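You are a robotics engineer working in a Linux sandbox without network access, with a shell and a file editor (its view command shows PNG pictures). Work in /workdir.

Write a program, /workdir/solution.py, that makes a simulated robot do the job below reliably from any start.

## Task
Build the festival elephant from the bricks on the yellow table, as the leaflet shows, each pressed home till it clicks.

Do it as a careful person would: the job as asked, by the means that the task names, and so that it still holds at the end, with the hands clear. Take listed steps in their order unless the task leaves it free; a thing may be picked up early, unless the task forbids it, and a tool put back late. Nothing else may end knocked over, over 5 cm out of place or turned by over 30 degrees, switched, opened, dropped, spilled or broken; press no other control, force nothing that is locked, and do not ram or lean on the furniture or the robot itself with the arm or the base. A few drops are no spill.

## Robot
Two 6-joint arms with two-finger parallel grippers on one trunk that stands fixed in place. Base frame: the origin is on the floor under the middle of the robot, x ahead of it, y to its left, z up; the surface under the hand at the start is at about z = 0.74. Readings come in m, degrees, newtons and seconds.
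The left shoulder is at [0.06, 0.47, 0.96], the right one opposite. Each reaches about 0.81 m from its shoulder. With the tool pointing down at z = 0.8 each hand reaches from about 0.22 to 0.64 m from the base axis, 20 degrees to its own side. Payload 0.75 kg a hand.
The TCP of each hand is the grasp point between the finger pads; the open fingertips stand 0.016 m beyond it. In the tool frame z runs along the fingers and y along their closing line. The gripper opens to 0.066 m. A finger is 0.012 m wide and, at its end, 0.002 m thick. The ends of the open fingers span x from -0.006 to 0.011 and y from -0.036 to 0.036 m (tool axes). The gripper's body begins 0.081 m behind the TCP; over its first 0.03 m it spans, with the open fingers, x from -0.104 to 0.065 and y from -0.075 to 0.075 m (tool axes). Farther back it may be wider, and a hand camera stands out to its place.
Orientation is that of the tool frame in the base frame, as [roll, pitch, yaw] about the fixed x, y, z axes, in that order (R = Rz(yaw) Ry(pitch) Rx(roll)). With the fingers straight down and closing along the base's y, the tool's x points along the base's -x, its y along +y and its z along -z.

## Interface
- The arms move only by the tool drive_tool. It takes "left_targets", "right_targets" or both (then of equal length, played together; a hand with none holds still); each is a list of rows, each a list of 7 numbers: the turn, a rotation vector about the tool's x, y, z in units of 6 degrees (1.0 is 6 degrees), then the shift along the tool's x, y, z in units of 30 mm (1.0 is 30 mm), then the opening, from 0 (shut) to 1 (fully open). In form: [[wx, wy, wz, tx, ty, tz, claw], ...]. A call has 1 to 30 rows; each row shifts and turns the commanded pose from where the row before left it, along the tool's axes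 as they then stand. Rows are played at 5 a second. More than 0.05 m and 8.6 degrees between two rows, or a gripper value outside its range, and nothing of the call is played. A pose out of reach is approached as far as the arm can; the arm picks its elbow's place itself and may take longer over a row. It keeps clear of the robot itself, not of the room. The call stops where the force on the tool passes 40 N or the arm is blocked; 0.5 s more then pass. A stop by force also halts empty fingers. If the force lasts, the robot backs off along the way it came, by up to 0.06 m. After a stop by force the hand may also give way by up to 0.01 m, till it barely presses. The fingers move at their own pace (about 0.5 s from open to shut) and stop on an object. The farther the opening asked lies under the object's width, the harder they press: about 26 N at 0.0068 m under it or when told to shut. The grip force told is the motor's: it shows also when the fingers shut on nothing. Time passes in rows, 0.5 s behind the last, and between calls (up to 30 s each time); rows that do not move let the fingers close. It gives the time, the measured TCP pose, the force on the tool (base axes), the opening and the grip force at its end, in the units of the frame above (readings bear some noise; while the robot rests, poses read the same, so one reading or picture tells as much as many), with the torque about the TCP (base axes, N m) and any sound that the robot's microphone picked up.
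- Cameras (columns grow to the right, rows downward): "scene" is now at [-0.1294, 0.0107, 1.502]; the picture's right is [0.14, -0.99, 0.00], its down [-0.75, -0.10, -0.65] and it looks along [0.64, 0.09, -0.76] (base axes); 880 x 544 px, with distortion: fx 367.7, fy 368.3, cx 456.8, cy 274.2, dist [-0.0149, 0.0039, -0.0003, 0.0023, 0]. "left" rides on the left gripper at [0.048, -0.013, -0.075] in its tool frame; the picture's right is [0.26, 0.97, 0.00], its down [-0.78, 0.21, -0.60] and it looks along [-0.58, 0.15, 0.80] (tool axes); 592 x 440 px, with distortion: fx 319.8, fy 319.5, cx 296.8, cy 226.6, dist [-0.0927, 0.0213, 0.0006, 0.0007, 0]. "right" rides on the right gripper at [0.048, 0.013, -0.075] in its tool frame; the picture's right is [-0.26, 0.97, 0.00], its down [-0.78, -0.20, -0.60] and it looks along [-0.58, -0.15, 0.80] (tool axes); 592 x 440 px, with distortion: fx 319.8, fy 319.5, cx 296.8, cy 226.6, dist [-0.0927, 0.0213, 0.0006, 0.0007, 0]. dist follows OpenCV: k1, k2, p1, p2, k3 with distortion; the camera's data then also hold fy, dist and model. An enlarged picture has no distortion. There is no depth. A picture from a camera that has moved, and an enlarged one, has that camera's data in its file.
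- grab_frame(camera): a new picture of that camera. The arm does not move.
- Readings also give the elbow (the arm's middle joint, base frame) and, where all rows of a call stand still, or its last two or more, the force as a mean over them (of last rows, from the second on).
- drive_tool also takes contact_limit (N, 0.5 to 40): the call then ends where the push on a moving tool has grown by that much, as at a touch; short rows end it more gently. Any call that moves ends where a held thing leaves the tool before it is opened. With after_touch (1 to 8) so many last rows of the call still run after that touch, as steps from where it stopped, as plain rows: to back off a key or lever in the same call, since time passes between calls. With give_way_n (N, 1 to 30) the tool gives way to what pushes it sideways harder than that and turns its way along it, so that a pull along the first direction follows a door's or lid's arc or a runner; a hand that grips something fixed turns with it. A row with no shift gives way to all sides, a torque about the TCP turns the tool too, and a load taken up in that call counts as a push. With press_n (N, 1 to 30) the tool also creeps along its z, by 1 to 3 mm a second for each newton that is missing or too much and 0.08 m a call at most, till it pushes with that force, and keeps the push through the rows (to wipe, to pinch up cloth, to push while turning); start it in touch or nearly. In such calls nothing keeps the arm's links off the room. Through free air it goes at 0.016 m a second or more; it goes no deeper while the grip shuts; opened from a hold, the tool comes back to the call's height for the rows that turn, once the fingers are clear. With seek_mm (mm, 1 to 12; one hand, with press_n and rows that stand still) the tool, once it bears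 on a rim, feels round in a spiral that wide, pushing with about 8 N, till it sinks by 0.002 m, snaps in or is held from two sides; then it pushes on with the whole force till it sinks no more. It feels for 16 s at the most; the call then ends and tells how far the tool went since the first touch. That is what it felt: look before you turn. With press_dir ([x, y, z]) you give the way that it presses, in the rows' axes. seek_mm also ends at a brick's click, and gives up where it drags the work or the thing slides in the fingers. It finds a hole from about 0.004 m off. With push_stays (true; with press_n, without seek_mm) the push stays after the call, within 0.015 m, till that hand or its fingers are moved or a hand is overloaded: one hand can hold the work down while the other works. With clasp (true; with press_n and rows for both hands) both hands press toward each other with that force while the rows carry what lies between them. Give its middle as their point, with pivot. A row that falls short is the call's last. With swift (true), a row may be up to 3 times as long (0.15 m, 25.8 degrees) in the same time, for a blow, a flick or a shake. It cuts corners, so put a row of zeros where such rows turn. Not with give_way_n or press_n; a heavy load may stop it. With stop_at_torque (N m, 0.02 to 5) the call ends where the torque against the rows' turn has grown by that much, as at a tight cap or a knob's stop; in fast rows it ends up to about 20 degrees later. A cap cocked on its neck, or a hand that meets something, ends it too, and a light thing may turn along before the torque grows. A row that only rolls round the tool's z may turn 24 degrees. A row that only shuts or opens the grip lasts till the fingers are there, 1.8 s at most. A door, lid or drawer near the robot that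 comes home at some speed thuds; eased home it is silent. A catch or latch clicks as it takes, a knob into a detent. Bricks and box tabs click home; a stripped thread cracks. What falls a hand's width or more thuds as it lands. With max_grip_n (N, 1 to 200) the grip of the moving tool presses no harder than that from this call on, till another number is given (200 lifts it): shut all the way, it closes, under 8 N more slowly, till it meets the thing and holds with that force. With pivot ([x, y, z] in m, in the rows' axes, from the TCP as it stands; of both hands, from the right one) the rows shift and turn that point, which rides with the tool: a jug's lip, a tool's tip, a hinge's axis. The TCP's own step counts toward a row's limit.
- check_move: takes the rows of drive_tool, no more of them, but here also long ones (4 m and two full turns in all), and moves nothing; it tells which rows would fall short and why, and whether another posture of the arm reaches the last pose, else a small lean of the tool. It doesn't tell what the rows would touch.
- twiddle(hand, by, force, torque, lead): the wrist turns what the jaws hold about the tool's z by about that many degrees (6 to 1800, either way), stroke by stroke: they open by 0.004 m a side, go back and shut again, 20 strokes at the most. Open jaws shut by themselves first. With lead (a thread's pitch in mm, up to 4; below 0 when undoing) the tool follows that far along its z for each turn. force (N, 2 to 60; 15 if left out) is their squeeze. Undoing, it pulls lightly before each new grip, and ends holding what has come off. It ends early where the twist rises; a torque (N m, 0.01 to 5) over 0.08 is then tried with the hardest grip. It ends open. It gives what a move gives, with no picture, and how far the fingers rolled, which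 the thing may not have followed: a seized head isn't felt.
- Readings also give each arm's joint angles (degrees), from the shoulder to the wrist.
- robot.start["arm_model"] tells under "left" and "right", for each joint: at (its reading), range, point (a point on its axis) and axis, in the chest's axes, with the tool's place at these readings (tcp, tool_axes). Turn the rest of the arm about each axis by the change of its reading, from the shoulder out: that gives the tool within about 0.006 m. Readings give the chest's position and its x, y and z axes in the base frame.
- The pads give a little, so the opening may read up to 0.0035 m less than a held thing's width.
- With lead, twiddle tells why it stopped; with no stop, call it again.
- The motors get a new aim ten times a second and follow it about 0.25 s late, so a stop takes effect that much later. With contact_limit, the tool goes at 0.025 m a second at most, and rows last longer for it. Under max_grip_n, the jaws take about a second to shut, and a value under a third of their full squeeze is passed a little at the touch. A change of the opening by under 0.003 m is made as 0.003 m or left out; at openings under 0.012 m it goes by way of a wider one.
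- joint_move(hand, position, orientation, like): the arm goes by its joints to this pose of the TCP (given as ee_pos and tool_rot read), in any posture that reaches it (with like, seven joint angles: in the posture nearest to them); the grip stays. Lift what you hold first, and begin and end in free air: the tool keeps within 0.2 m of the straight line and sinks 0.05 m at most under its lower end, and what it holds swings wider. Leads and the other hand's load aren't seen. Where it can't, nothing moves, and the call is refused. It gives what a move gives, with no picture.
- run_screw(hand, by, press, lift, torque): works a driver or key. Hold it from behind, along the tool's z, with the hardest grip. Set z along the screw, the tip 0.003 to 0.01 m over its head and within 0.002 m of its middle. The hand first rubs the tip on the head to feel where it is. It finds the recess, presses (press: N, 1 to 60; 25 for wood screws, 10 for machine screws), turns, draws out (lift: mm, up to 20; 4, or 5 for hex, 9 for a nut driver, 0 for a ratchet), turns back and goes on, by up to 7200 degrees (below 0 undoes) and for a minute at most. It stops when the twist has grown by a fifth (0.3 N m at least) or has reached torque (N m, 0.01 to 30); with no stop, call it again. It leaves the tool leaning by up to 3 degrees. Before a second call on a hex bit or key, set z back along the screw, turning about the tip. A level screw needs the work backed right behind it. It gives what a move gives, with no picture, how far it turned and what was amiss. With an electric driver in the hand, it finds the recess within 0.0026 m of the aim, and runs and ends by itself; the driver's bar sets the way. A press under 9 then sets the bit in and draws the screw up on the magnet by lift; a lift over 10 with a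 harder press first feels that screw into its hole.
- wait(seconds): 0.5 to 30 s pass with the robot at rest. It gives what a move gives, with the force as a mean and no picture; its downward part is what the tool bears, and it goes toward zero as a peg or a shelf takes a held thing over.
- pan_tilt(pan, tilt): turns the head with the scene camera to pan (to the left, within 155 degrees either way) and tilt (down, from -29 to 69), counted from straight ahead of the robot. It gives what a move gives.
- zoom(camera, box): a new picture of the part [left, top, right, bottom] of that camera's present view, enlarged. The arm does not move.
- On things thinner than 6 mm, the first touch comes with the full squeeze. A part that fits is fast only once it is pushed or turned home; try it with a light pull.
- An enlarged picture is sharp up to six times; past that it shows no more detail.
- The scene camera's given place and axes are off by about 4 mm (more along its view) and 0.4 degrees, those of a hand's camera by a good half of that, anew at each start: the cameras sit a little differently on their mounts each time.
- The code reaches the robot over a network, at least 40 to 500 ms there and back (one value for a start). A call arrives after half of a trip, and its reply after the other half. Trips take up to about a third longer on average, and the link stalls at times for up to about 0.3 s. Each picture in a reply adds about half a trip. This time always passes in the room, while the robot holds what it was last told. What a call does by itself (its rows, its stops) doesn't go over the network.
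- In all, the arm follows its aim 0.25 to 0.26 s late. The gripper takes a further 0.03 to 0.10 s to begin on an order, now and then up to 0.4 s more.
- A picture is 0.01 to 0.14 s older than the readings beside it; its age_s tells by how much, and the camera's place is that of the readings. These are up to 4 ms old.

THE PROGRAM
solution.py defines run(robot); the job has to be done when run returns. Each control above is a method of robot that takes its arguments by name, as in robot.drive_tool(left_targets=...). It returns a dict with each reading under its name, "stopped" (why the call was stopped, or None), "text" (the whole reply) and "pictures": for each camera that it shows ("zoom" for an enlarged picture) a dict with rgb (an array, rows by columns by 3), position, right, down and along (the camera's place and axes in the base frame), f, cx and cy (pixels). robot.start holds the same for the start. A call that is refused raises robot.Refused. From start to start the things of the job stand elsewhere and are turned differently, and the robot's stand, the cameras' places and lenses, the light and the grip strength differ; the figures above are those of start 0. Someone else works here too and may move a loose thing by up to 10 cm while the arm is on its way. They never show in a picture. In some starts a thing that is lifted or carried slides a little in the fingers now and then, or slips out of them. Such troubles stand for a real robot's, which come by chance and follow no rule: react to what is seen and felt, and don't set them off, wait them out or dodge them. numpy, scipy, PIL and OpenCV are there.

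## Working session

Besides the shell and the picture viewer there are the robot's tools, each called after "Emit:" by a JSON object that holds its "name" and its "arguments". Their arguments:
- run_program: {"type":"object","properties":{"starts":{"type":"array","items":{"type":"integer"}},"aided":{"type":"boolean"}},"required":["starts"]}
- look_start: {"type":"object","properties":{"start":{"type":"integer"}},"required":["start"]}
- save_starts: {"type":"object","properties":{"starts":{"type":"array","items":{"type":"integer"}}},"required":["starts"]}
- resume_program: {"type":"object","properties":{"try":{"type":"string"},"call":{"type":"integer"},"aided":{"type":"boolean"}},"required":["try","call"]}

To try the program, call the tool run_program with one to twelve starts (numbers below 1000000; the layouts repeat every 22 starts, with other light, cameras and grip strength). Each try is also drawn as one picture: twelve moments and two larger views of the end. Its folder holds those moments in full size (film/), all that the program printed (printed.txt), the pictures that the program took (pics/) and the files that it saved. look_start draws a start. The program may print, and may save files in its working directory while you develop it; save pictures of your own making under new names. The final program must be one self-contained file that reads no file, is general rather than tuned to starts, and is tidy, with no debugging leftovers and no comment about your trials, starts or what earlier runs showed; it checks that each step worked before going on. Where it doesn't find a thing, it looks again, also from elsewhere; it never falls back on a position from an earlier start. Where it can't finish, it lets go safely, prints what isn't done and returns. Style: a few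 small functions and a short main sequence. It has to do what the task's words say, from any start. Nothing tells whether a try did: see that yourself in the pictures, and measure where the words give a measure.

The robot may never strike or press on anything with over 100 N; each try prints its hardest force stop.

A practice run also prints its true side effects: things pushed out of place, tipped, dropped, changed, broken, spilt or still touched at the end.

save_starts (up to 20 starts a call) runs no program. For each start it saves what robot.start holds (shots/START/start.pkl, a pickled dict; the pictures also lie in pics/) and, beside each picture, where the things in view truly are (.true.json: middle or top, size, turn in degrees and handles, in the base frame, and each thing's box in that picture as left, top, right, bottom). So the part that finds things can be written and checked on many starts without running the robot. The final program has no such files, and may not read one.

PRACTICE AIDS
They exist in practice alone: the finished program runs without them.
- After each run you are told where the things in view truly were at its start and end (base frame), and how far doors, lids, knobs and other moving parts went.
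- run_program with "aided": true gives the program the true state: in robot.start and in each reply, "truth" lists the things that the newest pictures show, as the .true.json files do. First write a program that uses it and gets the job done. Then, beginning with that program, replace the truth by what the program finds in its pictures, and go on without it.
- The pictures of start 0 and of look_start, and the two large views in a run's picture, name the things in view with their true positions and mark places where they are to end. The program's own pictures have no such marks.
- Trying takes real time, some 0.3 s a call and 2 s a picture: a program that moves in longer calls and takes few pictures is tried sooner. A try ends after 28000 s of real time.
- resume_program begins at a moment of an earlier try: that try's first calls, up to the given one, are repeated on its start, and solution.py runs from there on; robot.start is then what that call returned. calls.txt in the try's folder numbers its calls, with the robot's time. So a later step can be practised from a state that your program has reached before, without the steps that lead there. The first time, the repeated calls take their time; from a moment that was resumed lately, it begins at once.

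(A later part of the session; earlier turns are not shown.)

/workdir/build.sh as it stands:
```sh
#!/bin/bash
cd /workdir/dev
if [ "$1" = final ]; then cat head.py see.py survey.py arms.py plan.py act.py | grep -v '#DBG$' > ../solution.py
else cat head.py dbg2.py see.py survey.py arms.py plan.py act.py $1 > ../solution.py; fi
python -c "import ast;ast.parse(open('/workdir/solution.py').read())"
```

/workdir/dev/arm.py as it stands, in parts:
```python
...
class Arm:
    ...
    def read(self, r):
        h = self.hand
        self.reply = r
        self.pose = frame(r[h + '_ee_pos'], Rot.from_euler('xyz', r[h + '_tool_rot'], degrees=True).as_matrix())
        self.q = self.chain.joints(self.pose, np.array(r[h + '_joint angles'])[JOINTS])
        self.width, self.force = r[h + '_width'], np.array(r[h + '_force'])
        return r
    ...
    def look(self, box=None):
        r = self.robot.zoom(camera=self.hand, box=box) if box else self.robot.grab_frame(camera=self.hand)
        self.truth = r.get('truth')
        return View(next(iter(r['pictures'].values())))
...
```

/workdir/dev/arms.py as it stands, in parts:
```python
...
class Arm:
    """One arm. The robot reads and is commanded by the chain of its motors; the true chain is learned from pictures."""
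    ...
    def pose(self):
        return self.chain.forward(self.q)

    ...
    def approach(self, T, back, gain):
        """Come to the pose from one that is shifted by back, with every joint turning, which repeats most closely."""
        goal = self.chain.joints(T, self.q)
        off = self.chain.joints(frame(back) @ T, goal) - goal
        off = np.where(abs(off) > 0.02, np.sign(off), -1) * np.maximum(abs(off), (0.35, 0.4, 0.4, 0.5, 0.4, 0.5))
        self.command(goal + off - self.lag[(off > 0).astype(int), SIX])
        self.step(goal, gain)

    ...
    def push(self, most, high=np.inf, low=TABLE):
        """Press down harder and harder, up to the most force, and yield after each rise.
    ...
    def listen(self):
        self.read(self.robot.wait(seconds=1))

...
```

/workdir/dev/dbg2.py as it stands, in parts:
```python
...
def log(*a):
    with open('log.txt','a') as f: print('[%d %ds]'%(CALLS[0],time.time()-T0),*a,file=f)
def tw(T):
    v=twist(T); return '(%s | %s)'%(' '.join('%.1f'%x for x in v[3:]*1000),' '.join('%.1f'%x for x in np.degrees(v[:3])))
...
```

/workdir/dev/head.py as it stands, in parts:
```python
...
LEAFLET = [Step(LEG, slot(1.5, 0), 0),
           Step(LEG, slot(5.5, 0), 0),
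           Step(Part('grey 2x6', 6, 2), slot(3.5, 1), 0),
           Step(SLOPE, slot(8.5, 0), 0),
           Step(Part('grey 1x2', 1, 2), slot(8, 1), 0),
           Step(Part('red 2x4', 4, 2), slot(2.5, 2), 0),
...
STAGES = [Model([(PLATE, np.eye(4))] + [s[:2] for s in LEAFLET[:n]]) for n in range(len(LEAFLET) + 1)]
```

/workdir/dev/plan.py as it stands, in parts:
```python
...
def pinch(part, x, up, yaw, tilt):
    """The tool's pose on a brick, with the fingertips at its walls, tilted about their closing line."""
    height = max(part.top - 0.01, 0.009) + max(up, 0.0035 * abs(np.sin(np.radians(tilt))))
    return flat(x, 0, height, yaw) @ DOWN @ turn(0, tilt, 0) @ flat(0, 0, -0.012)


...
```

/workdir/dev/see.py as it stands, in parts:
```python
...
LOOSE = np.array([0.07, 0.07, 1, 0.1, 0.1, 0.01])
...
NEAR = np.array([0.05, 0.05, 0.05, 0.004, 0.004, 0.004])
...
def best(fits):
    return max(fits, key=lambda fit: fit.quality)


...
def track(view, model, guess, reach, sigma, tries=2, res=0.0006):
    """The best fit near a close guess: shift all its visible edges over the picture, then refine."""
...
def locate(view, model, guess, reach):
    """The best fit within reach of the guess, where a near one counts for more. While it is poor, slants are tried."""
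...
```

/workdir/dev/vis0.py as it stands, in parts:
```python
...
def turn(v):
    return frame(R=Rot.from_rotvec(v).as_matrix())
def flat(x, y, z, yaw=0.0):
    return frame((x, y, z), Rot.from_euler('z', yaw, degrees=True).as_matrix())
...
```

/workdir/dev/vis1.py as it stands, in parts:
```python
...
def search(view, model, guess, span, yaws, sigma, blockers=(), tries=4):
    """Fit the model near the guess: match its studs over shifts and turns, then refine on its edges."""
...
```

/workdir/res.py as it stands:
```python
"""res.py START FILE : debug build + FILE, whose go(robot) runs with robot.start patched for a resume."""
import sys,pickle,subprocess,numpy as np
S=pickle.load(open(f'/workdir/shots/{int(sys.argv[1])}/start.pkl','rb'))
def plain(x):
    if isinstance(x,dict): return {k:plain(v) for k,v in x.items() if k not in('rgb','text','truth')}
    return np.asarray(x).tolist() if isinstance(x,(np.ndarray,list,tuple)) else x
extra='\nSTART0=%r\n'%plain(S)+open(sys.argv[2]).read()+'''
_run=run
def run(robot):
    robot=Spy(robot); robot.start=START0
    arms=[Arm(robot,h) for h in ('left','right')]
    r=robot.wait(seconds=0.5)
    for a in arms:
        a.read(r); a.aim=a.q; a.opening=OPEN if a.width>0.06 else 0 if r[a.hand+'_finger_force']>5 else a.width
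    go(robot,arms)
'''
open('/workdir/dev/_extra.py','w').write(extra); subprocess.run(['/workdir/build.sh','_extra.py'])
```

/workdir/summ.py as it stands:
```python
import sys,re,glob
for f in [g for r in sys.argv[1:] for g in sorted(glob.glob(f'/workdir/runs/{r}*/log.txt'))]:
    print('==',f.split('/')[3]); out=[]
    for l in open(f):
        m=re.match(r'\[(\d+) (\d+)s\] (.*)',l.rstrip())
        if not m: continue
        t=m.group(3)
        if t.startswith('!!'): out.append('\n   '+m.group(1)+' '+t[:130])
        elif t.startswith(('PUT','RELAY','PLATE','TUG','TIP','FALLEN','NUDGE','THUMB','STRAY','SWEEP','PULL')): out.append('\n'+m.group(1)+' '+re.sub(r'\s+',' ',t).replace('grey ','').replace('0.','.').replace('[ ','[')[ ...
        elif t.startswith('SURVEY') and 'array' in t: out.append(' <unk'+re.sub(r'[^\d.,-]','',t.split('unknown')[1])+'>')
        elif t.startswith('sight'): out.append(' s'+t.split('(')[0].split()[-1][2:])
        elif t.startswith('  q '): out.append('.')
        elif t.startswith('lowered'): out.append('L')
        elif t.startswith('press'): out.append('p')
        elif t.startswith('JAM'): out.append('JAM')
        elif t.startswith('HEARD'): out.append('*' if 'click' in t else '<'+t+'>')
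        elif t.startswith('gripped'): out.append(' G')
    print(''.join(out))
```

View /workdir/pics/m1.png

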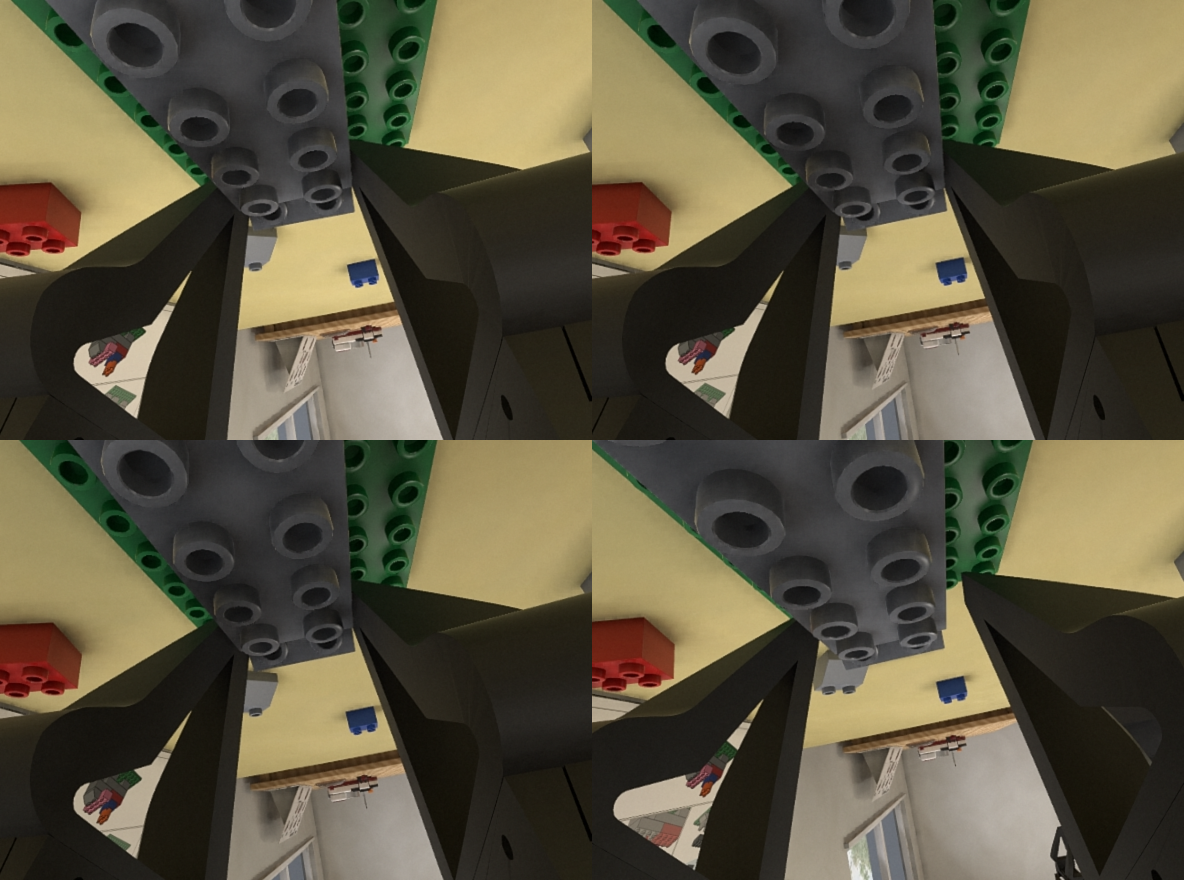

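```bash
cd /workdir; python summ.py 053 | grep -v "SWEEP" | grep -E "==|L.*L|!!|THUMB" | grep -v "not to be seen" | awk '/441/{skip=1;next} /==/{skip=0} !skip' | cut -c1-150; grep -B7 "force on the tool" runs/053_start444/log.txt | cut -c1-190; grep -B9 -A1 "not on its seat" runs/053_start444/log.txt | cut -c1-170
```

```text
== 053_start440
   14 !! a thing seems to have moved <unk0.715,-0.69,0.41,-0.691>
   168 !! a thing seems to have moved <unk0.717,-0.69,0.411,-0.691>
   463 !! the grey 2x4 is not where it was seen <unk0.57,-0.69>
== 053_start442
187 PUT 2 2x6 right [.313 -.042]: s88 s87 s86 s86 G...Lp....Lpp*p
338 PUT 4 1x2 right [.311 .005]: s79 s78 s79 G......Lp.p...Lp....L*p
== 053_start443
329 PUT 4 1x2 left [.51 .28]: s81 s81 s79 G.....Lp..Lp*p
== 053_start444
   110 !! the grey 2x2 is not where it was seen
   326 !! the left hand was stopped: stopped (left hand): the force on the tool passed its limit at 50 N (the readings are from after the s76
   351 !! the left hand was stopped: stopped (left hand): the force on the tool passed its limit at 43 N (the readings are from after the s76
367 PUT 4 1x2 left [.311 .416]: s78 s78 s73 G.....Lp..Lp*p
510 PUT 6 2x4 left [.396 .035]: s81 s79 s79 G.....Lp.p.......Lpppppppppp
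573 THUMB 2x4:
   574 !! the grey 2x4 is not on its seat <unk0.435,0.344>
614 THUMB 2x4:p*p s76
709 PUT 9 blue 2x2 left [.543 .253]: s87 s86 s83 G....Lp....Lpp*p
== 053_start445
95 PUT 0 2x2 left [.569 .321]: s83 s83 s83 G.....Lp..Lpp*p
323 PUT 4 1x2 left [.512 .241]: s79 s8 s78 G....Lp.p..Lppp*p
   407 !! the red 2x4 is not where it was seen s85
== 053_start446
129 PUT 1 2x2 left [.302 .086]: s84 s85 s85 G.....Lp....Lp.*p
286 PUT 3 slope left [.432 .067]: s73 s76 s82 G....Lp..Lp*p s84
333 PUT 4 1x2 left [.252 .182]: s74 s77 s76 G.....Lp..Lp....L*p
== 053_start447
   68 !! the blue 2x2 is not where it was seen
130 PUT 0 2x2 left [.299 .098]: s8 s8 s81 G...Lp....Lp...Lp*p
   190 !! a thing seems to have moved
344 PUT 3 slope left [.463 .431]: s81 s77 s77 G....Lp....Lp...Lp.*p s8
410 PUT 4 1x2 left [.465 .327]: s78 s74 s73 G...Lp.p...Lp*p s79
== 053_start448
588 PUT 8 slope left [.297 .004]: s83 s83 s8 G.....Lp.....Lp*p s75
== 053_start449
304 THUMB 1x2:*p
352 PUT 5 red 2x4 left [.335 .004]: s87 s86 s85 G....Lp....Lpp*p s75
578 PUT 9 blue 2x2 left [.6 .519]: s87 s85 s83 G......Lp..Lp*p
== 053_start450
60 PUT 0 2x2 right [.33 -.327]: s82 s82 s82 s8 G......Lp.p...Lp.p*p
   227 !! a thing seems to have moved
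529 PUT 6 2x4 right [.401 -.111]: s81 s78 s79 G.....Lp.p...Lp.pp*p s79
== 053_start451
107 PUT 0 2x2 left [.41 .067]: s84 s83 s82 G....Lp.....Lp*p
   162 !! a thing seems to have moved
   178 !! a thing seems to have moved
   279 !! the left hand was stopped: stopped in row 6 (left hand): the held thing left the tool; the commanded pose is now the measured o s87
[319 573s] sight grey 1x2 0.73 (-0.1 -1.7 -0.6 | -3.9 1.3 -0.1)
[319 573s]   bias [ 0.7  0.4 -0.7 -2.1  1.2 -0. ] [ 2.5 -0.6 -1. ]
[319 573s] off (-3.0 -0.2 -33.7 | -0.8 4.3 -0.3)
[321 575s] sight grey 1x2 0.75 (0.2 -0.6 -0.3 | -0.4 -1.0 0.2)
[321 575s] off (0.5 0.9 -2.1 | 0.7 0.5 0.3)
[324 579s] sight grey 1x2 0.73 (0.3 0.5 -0.5 | 0.1 -0.2 0.2)
[324 579s] off (2.5 9.7 -10.7 | -1.7 0.2 0.8)
[326 582s] !! the left hand was stopped: stopped (left hand): the force on the tool passed its limit at 50 N (the readings are from after the stop); the commanded pose is now the measured on
--
[342 604s] sight green plate 0.76 (-0.8 -0.5 -0.3 | -0.0 0.0 0.1)
[342 604s] PUT 4 grey 1x2 left [0.315 0.415]
[345 609s] sight grey 1x2 0.73 (0.3 2.4 0.5 | 4.7 -0.1 -0.3)
[347 615s] sight grey 1x2 0.72 (-0.3 -1.9 -1.2 | -3.7 1.1 -0.2)
[347 615s] off (-0.5 -0.8 -34.6 | -0.6 4.0 -0.3)
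[349 617s] sight grey 1x2 0.75 (0.2 0.2 0.7 | -0.2 -0.1 -0.1)
[349 617s] off (-0.8 -2.4 1.7 | 0.5 0.2 -0.4)
[351 619s] !! the left hand was stopped: stopped (left hand): the force on the tool passed its limit at 43 N (the readings are from after the stop); the commanded pose is now the measured on
[562 1059s] press 25 [ 1.5 -0.1  1.7] -13.7
[563 1061s] press 31 [0.3 0.3 2.1] -16.7
[564 1062s] press 37 [ 2.6  0.5 10.2] -17.9
[565 1064s] press 43 [ 4.1 -0.6 14. ] -19.2
[566 1066s] press 49 [ 4.3 -1.4 18.1] -19.4
[567 1067s] press 55 [ 3.9 -2.3 21.8] -20.3
[568 1069s] press 61 [ 4.6 -2.9 26.9] -20.4
[573 1075s] THUMB grey 2x4
[574 1077s] seat 0.14 (7.8 3.2 1.6 | 2.4 1.6 -0.4)
[574 1077s] !! the grey 2x4 is not on its seat 
[587 1328s] SURVEY 6 plate q 0.71 [0.384 0.277] 3 [] unknown [array([0.435, 0.344])]
```

Emit:
{"name": "save_starts", "arguments": {"starts": [441,444]}}

```text
shots/441: start.pkl, pics/000_scene.true.json, pics/000_right.true.json, pics/000_left.true.json
shots/444: start.pkl, pics/000_scene.true.json, pics/000_right.true.json, pics/000_left.true.json
```

```bash
cd /workdir; sed -n '320,328p;349,353p' runs/053_start444/calls.txt | tr '\n' ';'; echo; awk -F'[][ ]' '$2>=312 && $2<=320' runs/053_start444/log.txt | cut -c1-150;  awk -F'[][ ]' '$2>=520 && $2<=562' runs/053_start444/log.txt | cut -c1-170; awk -F'[][ ]' '$2>=296 && $2<=312' runs/053_start449/log.txt | cut -c1-150
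```

```text
320 315.4 s joint_move;321 315.5 s grab_frame;322 316.6 s joint_move;323 317.4 s joint_move;324 317.5 s grab_frame;325 319.4 s joint_move;326 320.6 s joint_move;327 321.8 s drive_tool;328 323.0 s drive_tool;349 341.2 s grab_frame;350 342.4 s joint_move;351 343.6 s joint_move;352 344.8 s drive_tool;353 346.0 s drive_tool;
[312 557s] SURVEY 4 plate q 0.85 [0.396 0.273] 6 [] unknown []
[314 561s] sight green plate 0.76 (-0.7 -0.3 0.2 | 0.0 0.1 0.0)
[314 561s] PUT 4 grey 1x2 left [0.32  0.416]
[317 569s] sight grey 1x2 0.73 (0.5 2.5 0.6 | 4.5 0.1 -0.6)
[319 573s] sight grey 1x2 0.73 (-0.1 -1.7 -0.6 | -3.9 1.3 -0.1)
[319 573s]   bias [ 0.7  0.4 -0.7 -2.1  1.2 -0. ] [ 2.5 -0.6 -1. ]
[319 573s] off (-3.0 -0.2 -33.7 | -0.8 4.3 -0.3)
[520 936s] first (-0.9 -0.3 0.7 | -0.5 -0.5 0.2)
[520 936s]   q 0.79 0.72 (0.3 -1.6 52.9 | 0.4 -1.0 -0.4) H (-1.4 0.2 2.2 | 0.5 0.2 -0.1) F [ 1.4 -2.1 -1.4]
[522 946s]   q 0.85 0.79 (7.9 -0.7 17.7 | -0.4 0.1 -0.2) H (-1.4 0.2 2.2 | 0.5 0.2 -0.1) F [ 0.7 -0.3  0.3]
[525 950s]   q 0.83 0.81 (-0.0 -0.8 7.4 | -0.1 -0.1 0.2) H (-1.4 0.2 2.2 | 0.5 0.2 -0.1) F [-2.   1.5  0.3]
[528 954s]   q 0.82 0.81 (-0.0 -0.6 6.2 | -0.5 -0.1 -0.4) H (-1.4 0.2 2.2 | 0.5 0.2 -0.1) F [-2.3  2.   0.2]
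[531 960s]   q 0.83 0.81 (-0.1 0.3 7.1 | 0.2 0.0 0.0) H (-1.4 0.2 2.2 | 0.5 0.2 -0.1) F [-1.3  1.2  1. ]
[532 962s] lowered
[533 964s] press 7 [-0.5  0.6 16.9] 5.8
[535 969s]   q 0.82 0.80 (-0.2 -0.5 4.6 | -0.2 0.1 -0.0) H (-1.4 0.2 2.2 | 0.5 0.2 -0.1) F [-1.1  1.8 14.9]
[536 972s] press 13 [ 0.  -1.3 18.5] 5.7
[538 978s]   q 0.83 0.81 (-0.1 -0.5 4.5 | -0.2 0.2 -0.1) H (-1.4 0.2 2.2 | 0.5 0.2 -0.1) F [ 0.9  0.1 17.9]
[542 992s]   q 0.81 0.81 (0.1 -0.1 3.0 | -0.3 0.1 0.2) H (-1.5 -0.1 2.4 | -0.0 0.4 0.1) F [-1.9  0.5 -0.8]
[545 1005s]   q 0.81 0.81 (0.1 -0.1 3.0 | -0.3 0.1 0.2) H (-1.5 -0.1 2.4 | -0.0 0.4 0.1) F [-1.8  1.  -0.4]
[548 1019s]   q 0.82 0.82 (0.0 -0.1 3.0 | -0.3 0.1 0.2) H (-1.5 -0.1 2.4 | -0.0 0.4 0.1) F [-2.1 -0.5  0.1]
[551 1027s]   q 0.82 0.82 (0.0 -0.1 3.0 | -0.3 0.1 0.2) H (-1.5 -0.1 2.4 | -0.0 0.4 0.1) F [-2.5  0.6 -0.4]
[554 1038s]   q 0.82 0.82 (0.0 -0.1 3.0 | -0.3 0.1 0.2) H (-1.5 -0.1 2.4 | -0.0 0.4 0.1) F [-1.7  0.1 -0.1]
[557 1050s]   q 0.82 0.82 (0.0 -0.1 3.0 | -0.3 0.2 0.2) H (-1.5 -0.1 2.4 | -0.0 0.4 0.1) F [-1.6  1.9 -0.6]
[558 1054s] lowered
[559 1055s] press 7 [-0.3  0.2  0.2] -1.8
[560 1056s] press 13 [ 0.6  0.  -0.1] -5.9
[561 1057s] press 19 [ 0.8  0.3 -0.5] -10.3
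[562 1059s] press 25 [ 1.5 -0.1  1.7] -13.7
[297 616s]   q 0.76 0.80 (0.2 -0.4 6.0 | -0.1 0.0 0.0) H (0.1 3.4 0.2 | -0.5 0.3 0.3) F [0.3 0.4 0.4]
[298 617s] lowered
[299 619s] HEARD click
[299 619s] press 7 [1.4 0.3 7.3] 2.0
[301 622s] HEARD pop
[304 625s] THUMB grey 1x2
[305 626s] seat 0.74 (0.2 0.0 1.6 | 0.4 1.1 -0.1)
[308 629s] HEARD click
[309 631s] press 7 [-0.5 -0.7 16.6] 67.5
```

```bash
cd /workdir && cat > dev/r12.py <<'E'
def go(robot, arms):
    arm = arms[0]
    arm.chain.bias = np.r_[np.radians([0.7, 0.4, -0.7, -2.1, 1.2, 0]), 0.0025, -0.0006, -0.001]
    arm.opening = arm.width
    print('q', arm.q, arm.pose[:3, 3], arm.force)
    _c = Arm.command
    def command(self, q):
        try: _c(self, q)
        finally: print('  cmd', q.round(2), 'got', (self.q - q).round(2), 'pos', self.pose[:3, 3].round(4), 'F', self.force)
    Arm.command = command
    T = arm.pose
    arm.look()
    for k in range(3):
        try: arm.approach(T, -0.006 * T[:3, 2], 0.6)
        except Setback as e: print(e); break
        print('off', tw(inv(T) @ arm.pose)); arm.look()
E
python res.py 444 dev/r12.py
```

```text
(no output)
```

Emit:
{"name": "resume_program", "arguments": {"try": "runs/053_start444", "call": 321}}

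```text
start 444: the program ran to its end; ended at 322 s after 11 calls; force stops 0; side effects: none; picture: runs/055_start444/film.png
truly, at the start (base frame, m): green base plate middle [0.39, 0.274, 0.745], turned -79.0 degrees; grey two-by-two brick middle [0.592, 0.406, 0.752], turned -24.0 degrees; grey two-by-two brick middle [0.643, -0.058, 0.752], turned -68.0 degrees; grey two-by-six brick middle [0.609, 0.106, 0.752], turned 8.0 degrees; grey two-by-two sloped brick middle [0.513, 0.185, 0.752], turned 12.0 degrees; grey one-by-two brick middle [0.319, 0.417, 0.752], turned 169.0 degrees; red two-by-four brick middle [0.513, -0.08, 0.752], turned -154.0 degrees; grey two-by-four brick middle [0.427, 0.012, 0.752], turned -82.0 degrees; pink two-by-four brick middle [0.487, 0.125, 0.752], turned 9.0 degrees; grey two-by-two sloped brick middle [0.553, 0.326, 0.752], turned 110.0 degrees; blue two-by-two brick middle [0.542, 0.254, 0.752], turned -47.0 degrees; orange round brick middle [0.212, -0.001, 0.752], turned -170.0 degrees
truly, at the end (base frame, m): green base plate middle [0.394, 0.273, 0.745], turned -79.0 degrees; grey two-by-two brick middle [0.403, 0.226, 0.758], turned -79.0 degrees; grey two-by-two brick middle [0.391, 0.289, 0.758], turned -79.0 degrees; grey two-by-six brick middle [0.397, 0.257, 0.777], turned -79.0 degrees; grey two-by-two sloped brick middle [0.513, 0.185, 0.752], turned 12.0 degrees; grey one-by-two brick middle [0.319, 0.417, 0.752], turned 169.0 degrees; red two-by-four brick middle [0.513, -0.08, 0.752], turned -154.0 degrees; grey two-by-four brick middle [0.427, 0.012, 0.752], turned -82.0 degrees; pink two-by-four brick middle [0.487, 0.125, 0.752], turned 9.0 degrees; grey two-by-two sloped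 brick middle [0.382, 0.336, 0.758], turned 101.0 degrees; blue two-by-two brick middle [0.542, 0.254, 0.752], turned -47.0 degrees; orange round brick middle [0.212, -0.001, 0.752], turned -170.0 degrees
q [ 11.218  14.197 139.343   0.841  26.848 -87.864] [0.321 0.417 0.767] [0.2 0.2 0.7]
  cmd [ 10.75  11.06 138.04   1.54  28.27 -88.56] got [ 0.02  1.3   0.4   0.18  0.11 -0.2 ] pos [0.329 0.416 0.777] F [-0.2  0.5 -2.5]
  cmd [ 11.34  13.95 139.34   0.64  26.75 -87.66] got [-0.31  0.1  -0.08  0.4   0.23 -0.57] pos [0.322 0.417 0.767] F [0.3 0.7 0.2]
off (0.5 0.7 -0.9 | -0.1 -0.1 -0.0)
  cmd [ 10.75  11.06 138.04   1.54  28.27 -88.56] got [ 0.22  1.27  0.42 -0.24  0.12  0.37] pos [0.329 0.416 0.778] F [-0.1  0.5 -1.9]
  cmd [ 11.45  14.04 139.39   0.52  26.67 -87.44] got [-0.34  0.02 -0.08  0.31  0.25 -0.42] pos [0.322 0.417 0.767] F [ 0.2  0.1 -0.1]
off (0.5 0.5 -0.7 | -0.1 0.0 -0.1)
  cmd [ 10.75  11.06 138.04   1.54  28.27 -88.56] got [ 0.18  1.22  0.64 -0.03 -0.34 -0.16] pos [0.329 0.415 0.777] F [ 0.1 -0.1 -2. ]
  cmd [ 11.52  14.12 139.41   0.53  26.63 -87.45] got [-0.29  0.17 -0.13  0.31  0.19 -0.41] pos [0.322 0.417 0.766] F [1.1 0.6 0.6]
off (-0.1 0.3 0.3 | -0.0 -0.0 0.0)
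```

```bash
cd /workdir
python - <<'E'
import glob,re
for f in sorted(glob.glob('/workdir/runs/05[1-3]*/log.txt')):
    if '441' in f or '052' in f: continue
    L=open(f).read().split('\n'); step=None; out=[]
    for i,l in enumerate(L):
        m=re.search(r'\] (PUT (\d+)|RELAY|TUG)',l)
        if m: step=m.group(2)
        if step!='4': continue
        if 'lowered' in l:
            q=[x for x in L[i-3:i] if '  q ' in x][-1]; out.append(' || '+re.search(r'\((.*?)\)',q).group(1).replace(' | ','|'))
        elif 'press' in l: m=re.search(r'press \d+ \[(.*)\] (\S+)',l); out.append(' %s@%.1f'%(m.group(1).split()[2].split('.')[0],float(m.group(2))-1.5))
        elif '  q ' in l and 'press' in L[i-1]: out.append('('+re.search(r'\((.*?)\)',l).group(1).replace(' | ','|')+')')
        elif 'HEARD' in l: out.append(' '+l.split()[-1])
    print(f.split('/')[3][-3:],''.join(out))
E
grep bias runs/053_start441/log.txt | awk -F'[][ ]' '$2<400' | tail -2
cat > dev/r12.py <<'E'
def go(robot, arms):
    arm = arms[1]
    view = arm.look(); part = LEAFLET[4].part
    held = inv(pinch(part, 0, 0, 0, 0))
    best_ = None
    for yaw in (0, 180):
        P = arm.pose @ held @ turn(0, 0, yaw) @ flat(0, 0, -0.006) @ inv(LEAFLET[4].slot)
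        f = locate(view, STAGES[4], P, 0.02)
        if best_ is None or f.quality > best_.quality: best_ = f
    plate = best_.pose
    def show(tag):
        nonlocal plate, held
        view = arm.look()
        tips = arm.pose @ flat(0, 0, 0.012)
        fit = best([track(view, part.model, tips @ turn(0, a, 0) @ inv(tips) @ arm.pose @ held, 0.005, 2 * NEAR) for a in (0, -8, 8, -16, 16)])
        held = inv(arm.pose) @ fit.pose
        f = track(view, STAGES[4], plate, 0.005, LOOSE); plate = f.pose
        T = inv(plate @ LEAFLET[4].slot) @ fit.pose
        if T[0, 0] < 0: T = T @ turn(0, 0, 180)
        print(tag, round(fit.quality, 2), round(f.quality, 2), tw(T), 'tool', (inv(plate @ LEAFLET[4].slot) @ arm.pose)[:3, 3].round(4) * 1000, arm.force)
    show('lowered')
    for force in arm.push(30):
        arm.listen(); show(force)
    show('end')
E
python res.py 441 dev/r12.py
```

```text
223  || -0.2 -0.4 6.2|-0.2 0.1 0.3 5@1.9 click 11@0.9
237  || -0.3 -0.2 6.5|-0.2 0.2 0.1 6@1.3 click 13@-0.1
278  || -0.4 0.1 7.1|-0.4 -1.1 -0.0 7@-0.6 14@-0.5 18@-0.4 click 24@-1.2
280  || -0.1 -0.3 7.2|0.1 0.0 -0.2 5@0.5 click 11@-1.1
290  || 0.3 -0.0 6.9|-0.7 -0.2 0.2 5@0.9 click 12@-0.4 pop
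294  || -0.1 0.3 7.5|0.0 0.3 -0.1 5@1.1 click 12@0.3
299  || 0.6 -0.1 6.6|0.6 -0.0 -0.1 click 9@-0.4
t89  || 0.2 0.5 6.5|0.3 -0.4 0.3 click 6@0.2
440  || -0.2 0.1 6.3|-0.1 0.1 -0.4 4@0.4 click 12@0.1
442  || 0.2 0.6 6.7|0.0 -0.1 -0.3 14@3.6(0.2 0.7 3.8|0.0 -0.3 -0.1) 17@3.6(0.2 0.7 3.9|0.0 -0.3 -0.1) || -0.1 0.3 6.7|0.0 0.2 0.2 16@3.3(0.4 1.2 3.9|0.2 -0.0 -0.3) || 0.5 -0.6 6.7|-0.0 -0.4 -0.0 click 9@-0.7
443  || -0.2 0.2 6.7|0.0 0.2 0.1 10@4.1(-0.6 1.0 4.2|-0.1 0.3 0.3) || -0.1 0.3 6.4|0.4 0.3 0.3 5@0.8 click 12@-0.1
444  || -0.3 -0.6 5.9|-0.1 -0.1 0.3 16@3.5(-0.1 -1.0 4.1|0.2 -0.1 0.1) || -0.3 0.3 6.3|-0.1 0.1 -0.2 5@1.2 click 9@-0.1
445  || -0.1 0.2 7.1|0.8 2.1 -0.6 14@5.2(-0.3 0.2 5.2|0.6 2.7 -0.3) 21@5.0(-0.4 0.1 5.1|1.0 3.0 -0.2) || -0.5 0.1 6.4|-0.1 0.9 -0.0 5@0.5 15@0.1 17@0.0 click 23@-0.7
446  || -0.4 0.3 6.9|0.4 0.4 0.3 15@4.8(0.9 0.6 4.3|0.5 0.4 0.2) || -0.1 0.2 6.6|0.1 0.2 -0.1 16@4.7(1.7 -0.6 4.8|0.5 -0.5 -0.4) || -0.4 0.4 6.6|-0.0 0.2 -0.2 click 14@0.5
447  || 0.2 0.2 6.6|-0.1 0.2 -0.2 16@4.2(0.2 0.6 4.1|-0.1 0.5 0.1) 19@4.1(0.1 0.6 4.1|-0.1 0.5 0.1) || 0.2 -0.1 6.1|0.1 0.0 -0.0 4@1.0 click 11@0.5
448  || 0.1 0.0 5.7|-0.0 -0.2 -0.1 5@1.2 click 13@0.3
449  || 0.2 -0.4 6.0|-0.1 0.0 0.0 click 7@0.5 pop click 16@66.0
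450  || 0.2 0.4 6.1|0.0 0.0 -0.0 click 5@-0.4
451  || 0.2 -0.2 6.7|-0.1 -0.0 0.2 6@0.4 click 12@-0.2
[289 496s]   bias [ 2.5  0.7  1.  -7.8  0.5  1.2] [12.7  7.5  8.9]
[385 657s]   bias [ 2.1  0.7  0.6 -7.7  1.1  0.7] [10.5  9.5  7.1]
```

Emit:
{"name": "resume_program", "arguments": {"try": "runs/053_start441", "call": 401}}

```text
start 441: the program ran to its end; ended at 475 s after 21 calls; force stops 0; side effects: elephant is still touched; picture: runs/056_start441/film.png
truly, at the start (base frame, m): green base plate middle [0.501, -0.263, 0.745], turned -92.0 degrees; grey two-by-two brick middle [0.385, -0.093, 0.752], turned -126.0 degrees; grey two-by-two brick middle [0.394, -0.174, 0.752], turned -75.0 degrees; grey two-by-six brick middle [0.405, 0.195, 0.752], turned -104.0 degrees; grey two-by-two sloped brick middle [0.553, -0.109, 0.752], turned -134.0 degrees; grey one-by-two brick middle [0.475, -0.098, 0.752], turned -79.0 degrees; red two-by-four brick middle [0.638, -0.217, 0.752], turned -23.0 degrees; grey two-by-four brick middle [0.329, -0.171, 0.752], turned 98.0 degrees; pink two-by-four brick middle [0.627, -0.545, 0.752], turned -51.0 degrees; grey two-by-two sloped brick middle [0.419, 0.009, 0.752], turned -98.0 degrees; blue two-by-two brick middle [0.476, 0.056, 0.752], turned 91.0 degrees; orange round brick middle [0.563, -0.408, 0.752], turned 70.0 degrees
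truly, at the end (base frame, m): green base plate middle [0.494, -0.267, 0.745], turned -92.0 degrees; grey two-by-two brick middle [0.492, -0.315, 0.758], turned -92.0 degrees; grey two-by-two brick middle [0.494, -0.251, 0.758], turned -2.0 degrees; grey two-by-six brick middle [0.493, -0.283, 0.777], turned -92.0 degrees; grey two-by-two sloped brick middle [0.553, -0.109, 0.752], turned -134.0 degrees; grey one-by-two brick middle [0.495, -0.214, 0.781], turned -2.0 degrees; red two-by-four brick middle [0.638, -0.217, 0.752], turned -23.0 degrees; grey two-by-four brick middle [0.329, -0.171, 0.752], turned 98.0 degrees; pink two-by-four brick middle [0.627, -0.545, 0.752], turned -51.0 degrees; grey two-by-two sloped brick middle [0.496, -0.203, 0.758], turned 88.0 degrees; blue two-by-two brick middle [0.476, 0.056, 0.752], turned 91.0 degrees; orange round brick middle [0.563, -0.408, 0.752], turned 70.0 degrees; elephant leaflet middle [0.803, -0.129, 0.873], turned -93.0 degrees
lowered 0.69 0.68 (-0.4 0.9 4.0 | 0.2 -0.7 -0.2) tool [-1.1  0.4 29.1] [-1.7 -1.5  6.1]
7 0.7 0.67 (-0.3 0.9 3.9 | -0.3 -0.7 -0.2) tool [-1.1  0.5 28.9] [-0.5  1.  14.8]
13 0.68 0.67 (-0.3 1.2 3.7 | -0.1 -1.0 0.0) tool [-1.2  0.6 28.6] [ 2.7  2.5 19.2]
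19 0.69 0.65 (-0.3 1.1 3.6 | -0.8 -2.5 -0.1) tool [-1.5  0.8 28. ] [ 1.3  1.2 21.1]
25 0.76 0.66 (-0.3 1.1 3.5 | -1.0 -7.8 -0.2) tool [-2.5  0.9 26.5] [ 3.3  2.4 24.1]
31 0.76 0.67 (-0.4 0.9 3.7 | -0.9 -8.8 -0.4) tool [-2.9  0.7 26.4] [ 4.   1.9 27.6]
end 0.76 0.66 (-1.5 -0.2 3.0 | -1.0 -8.6 -0.3) tool [-3.9 -0.4 25.7] [-0.8 -0.5  0.8]
```

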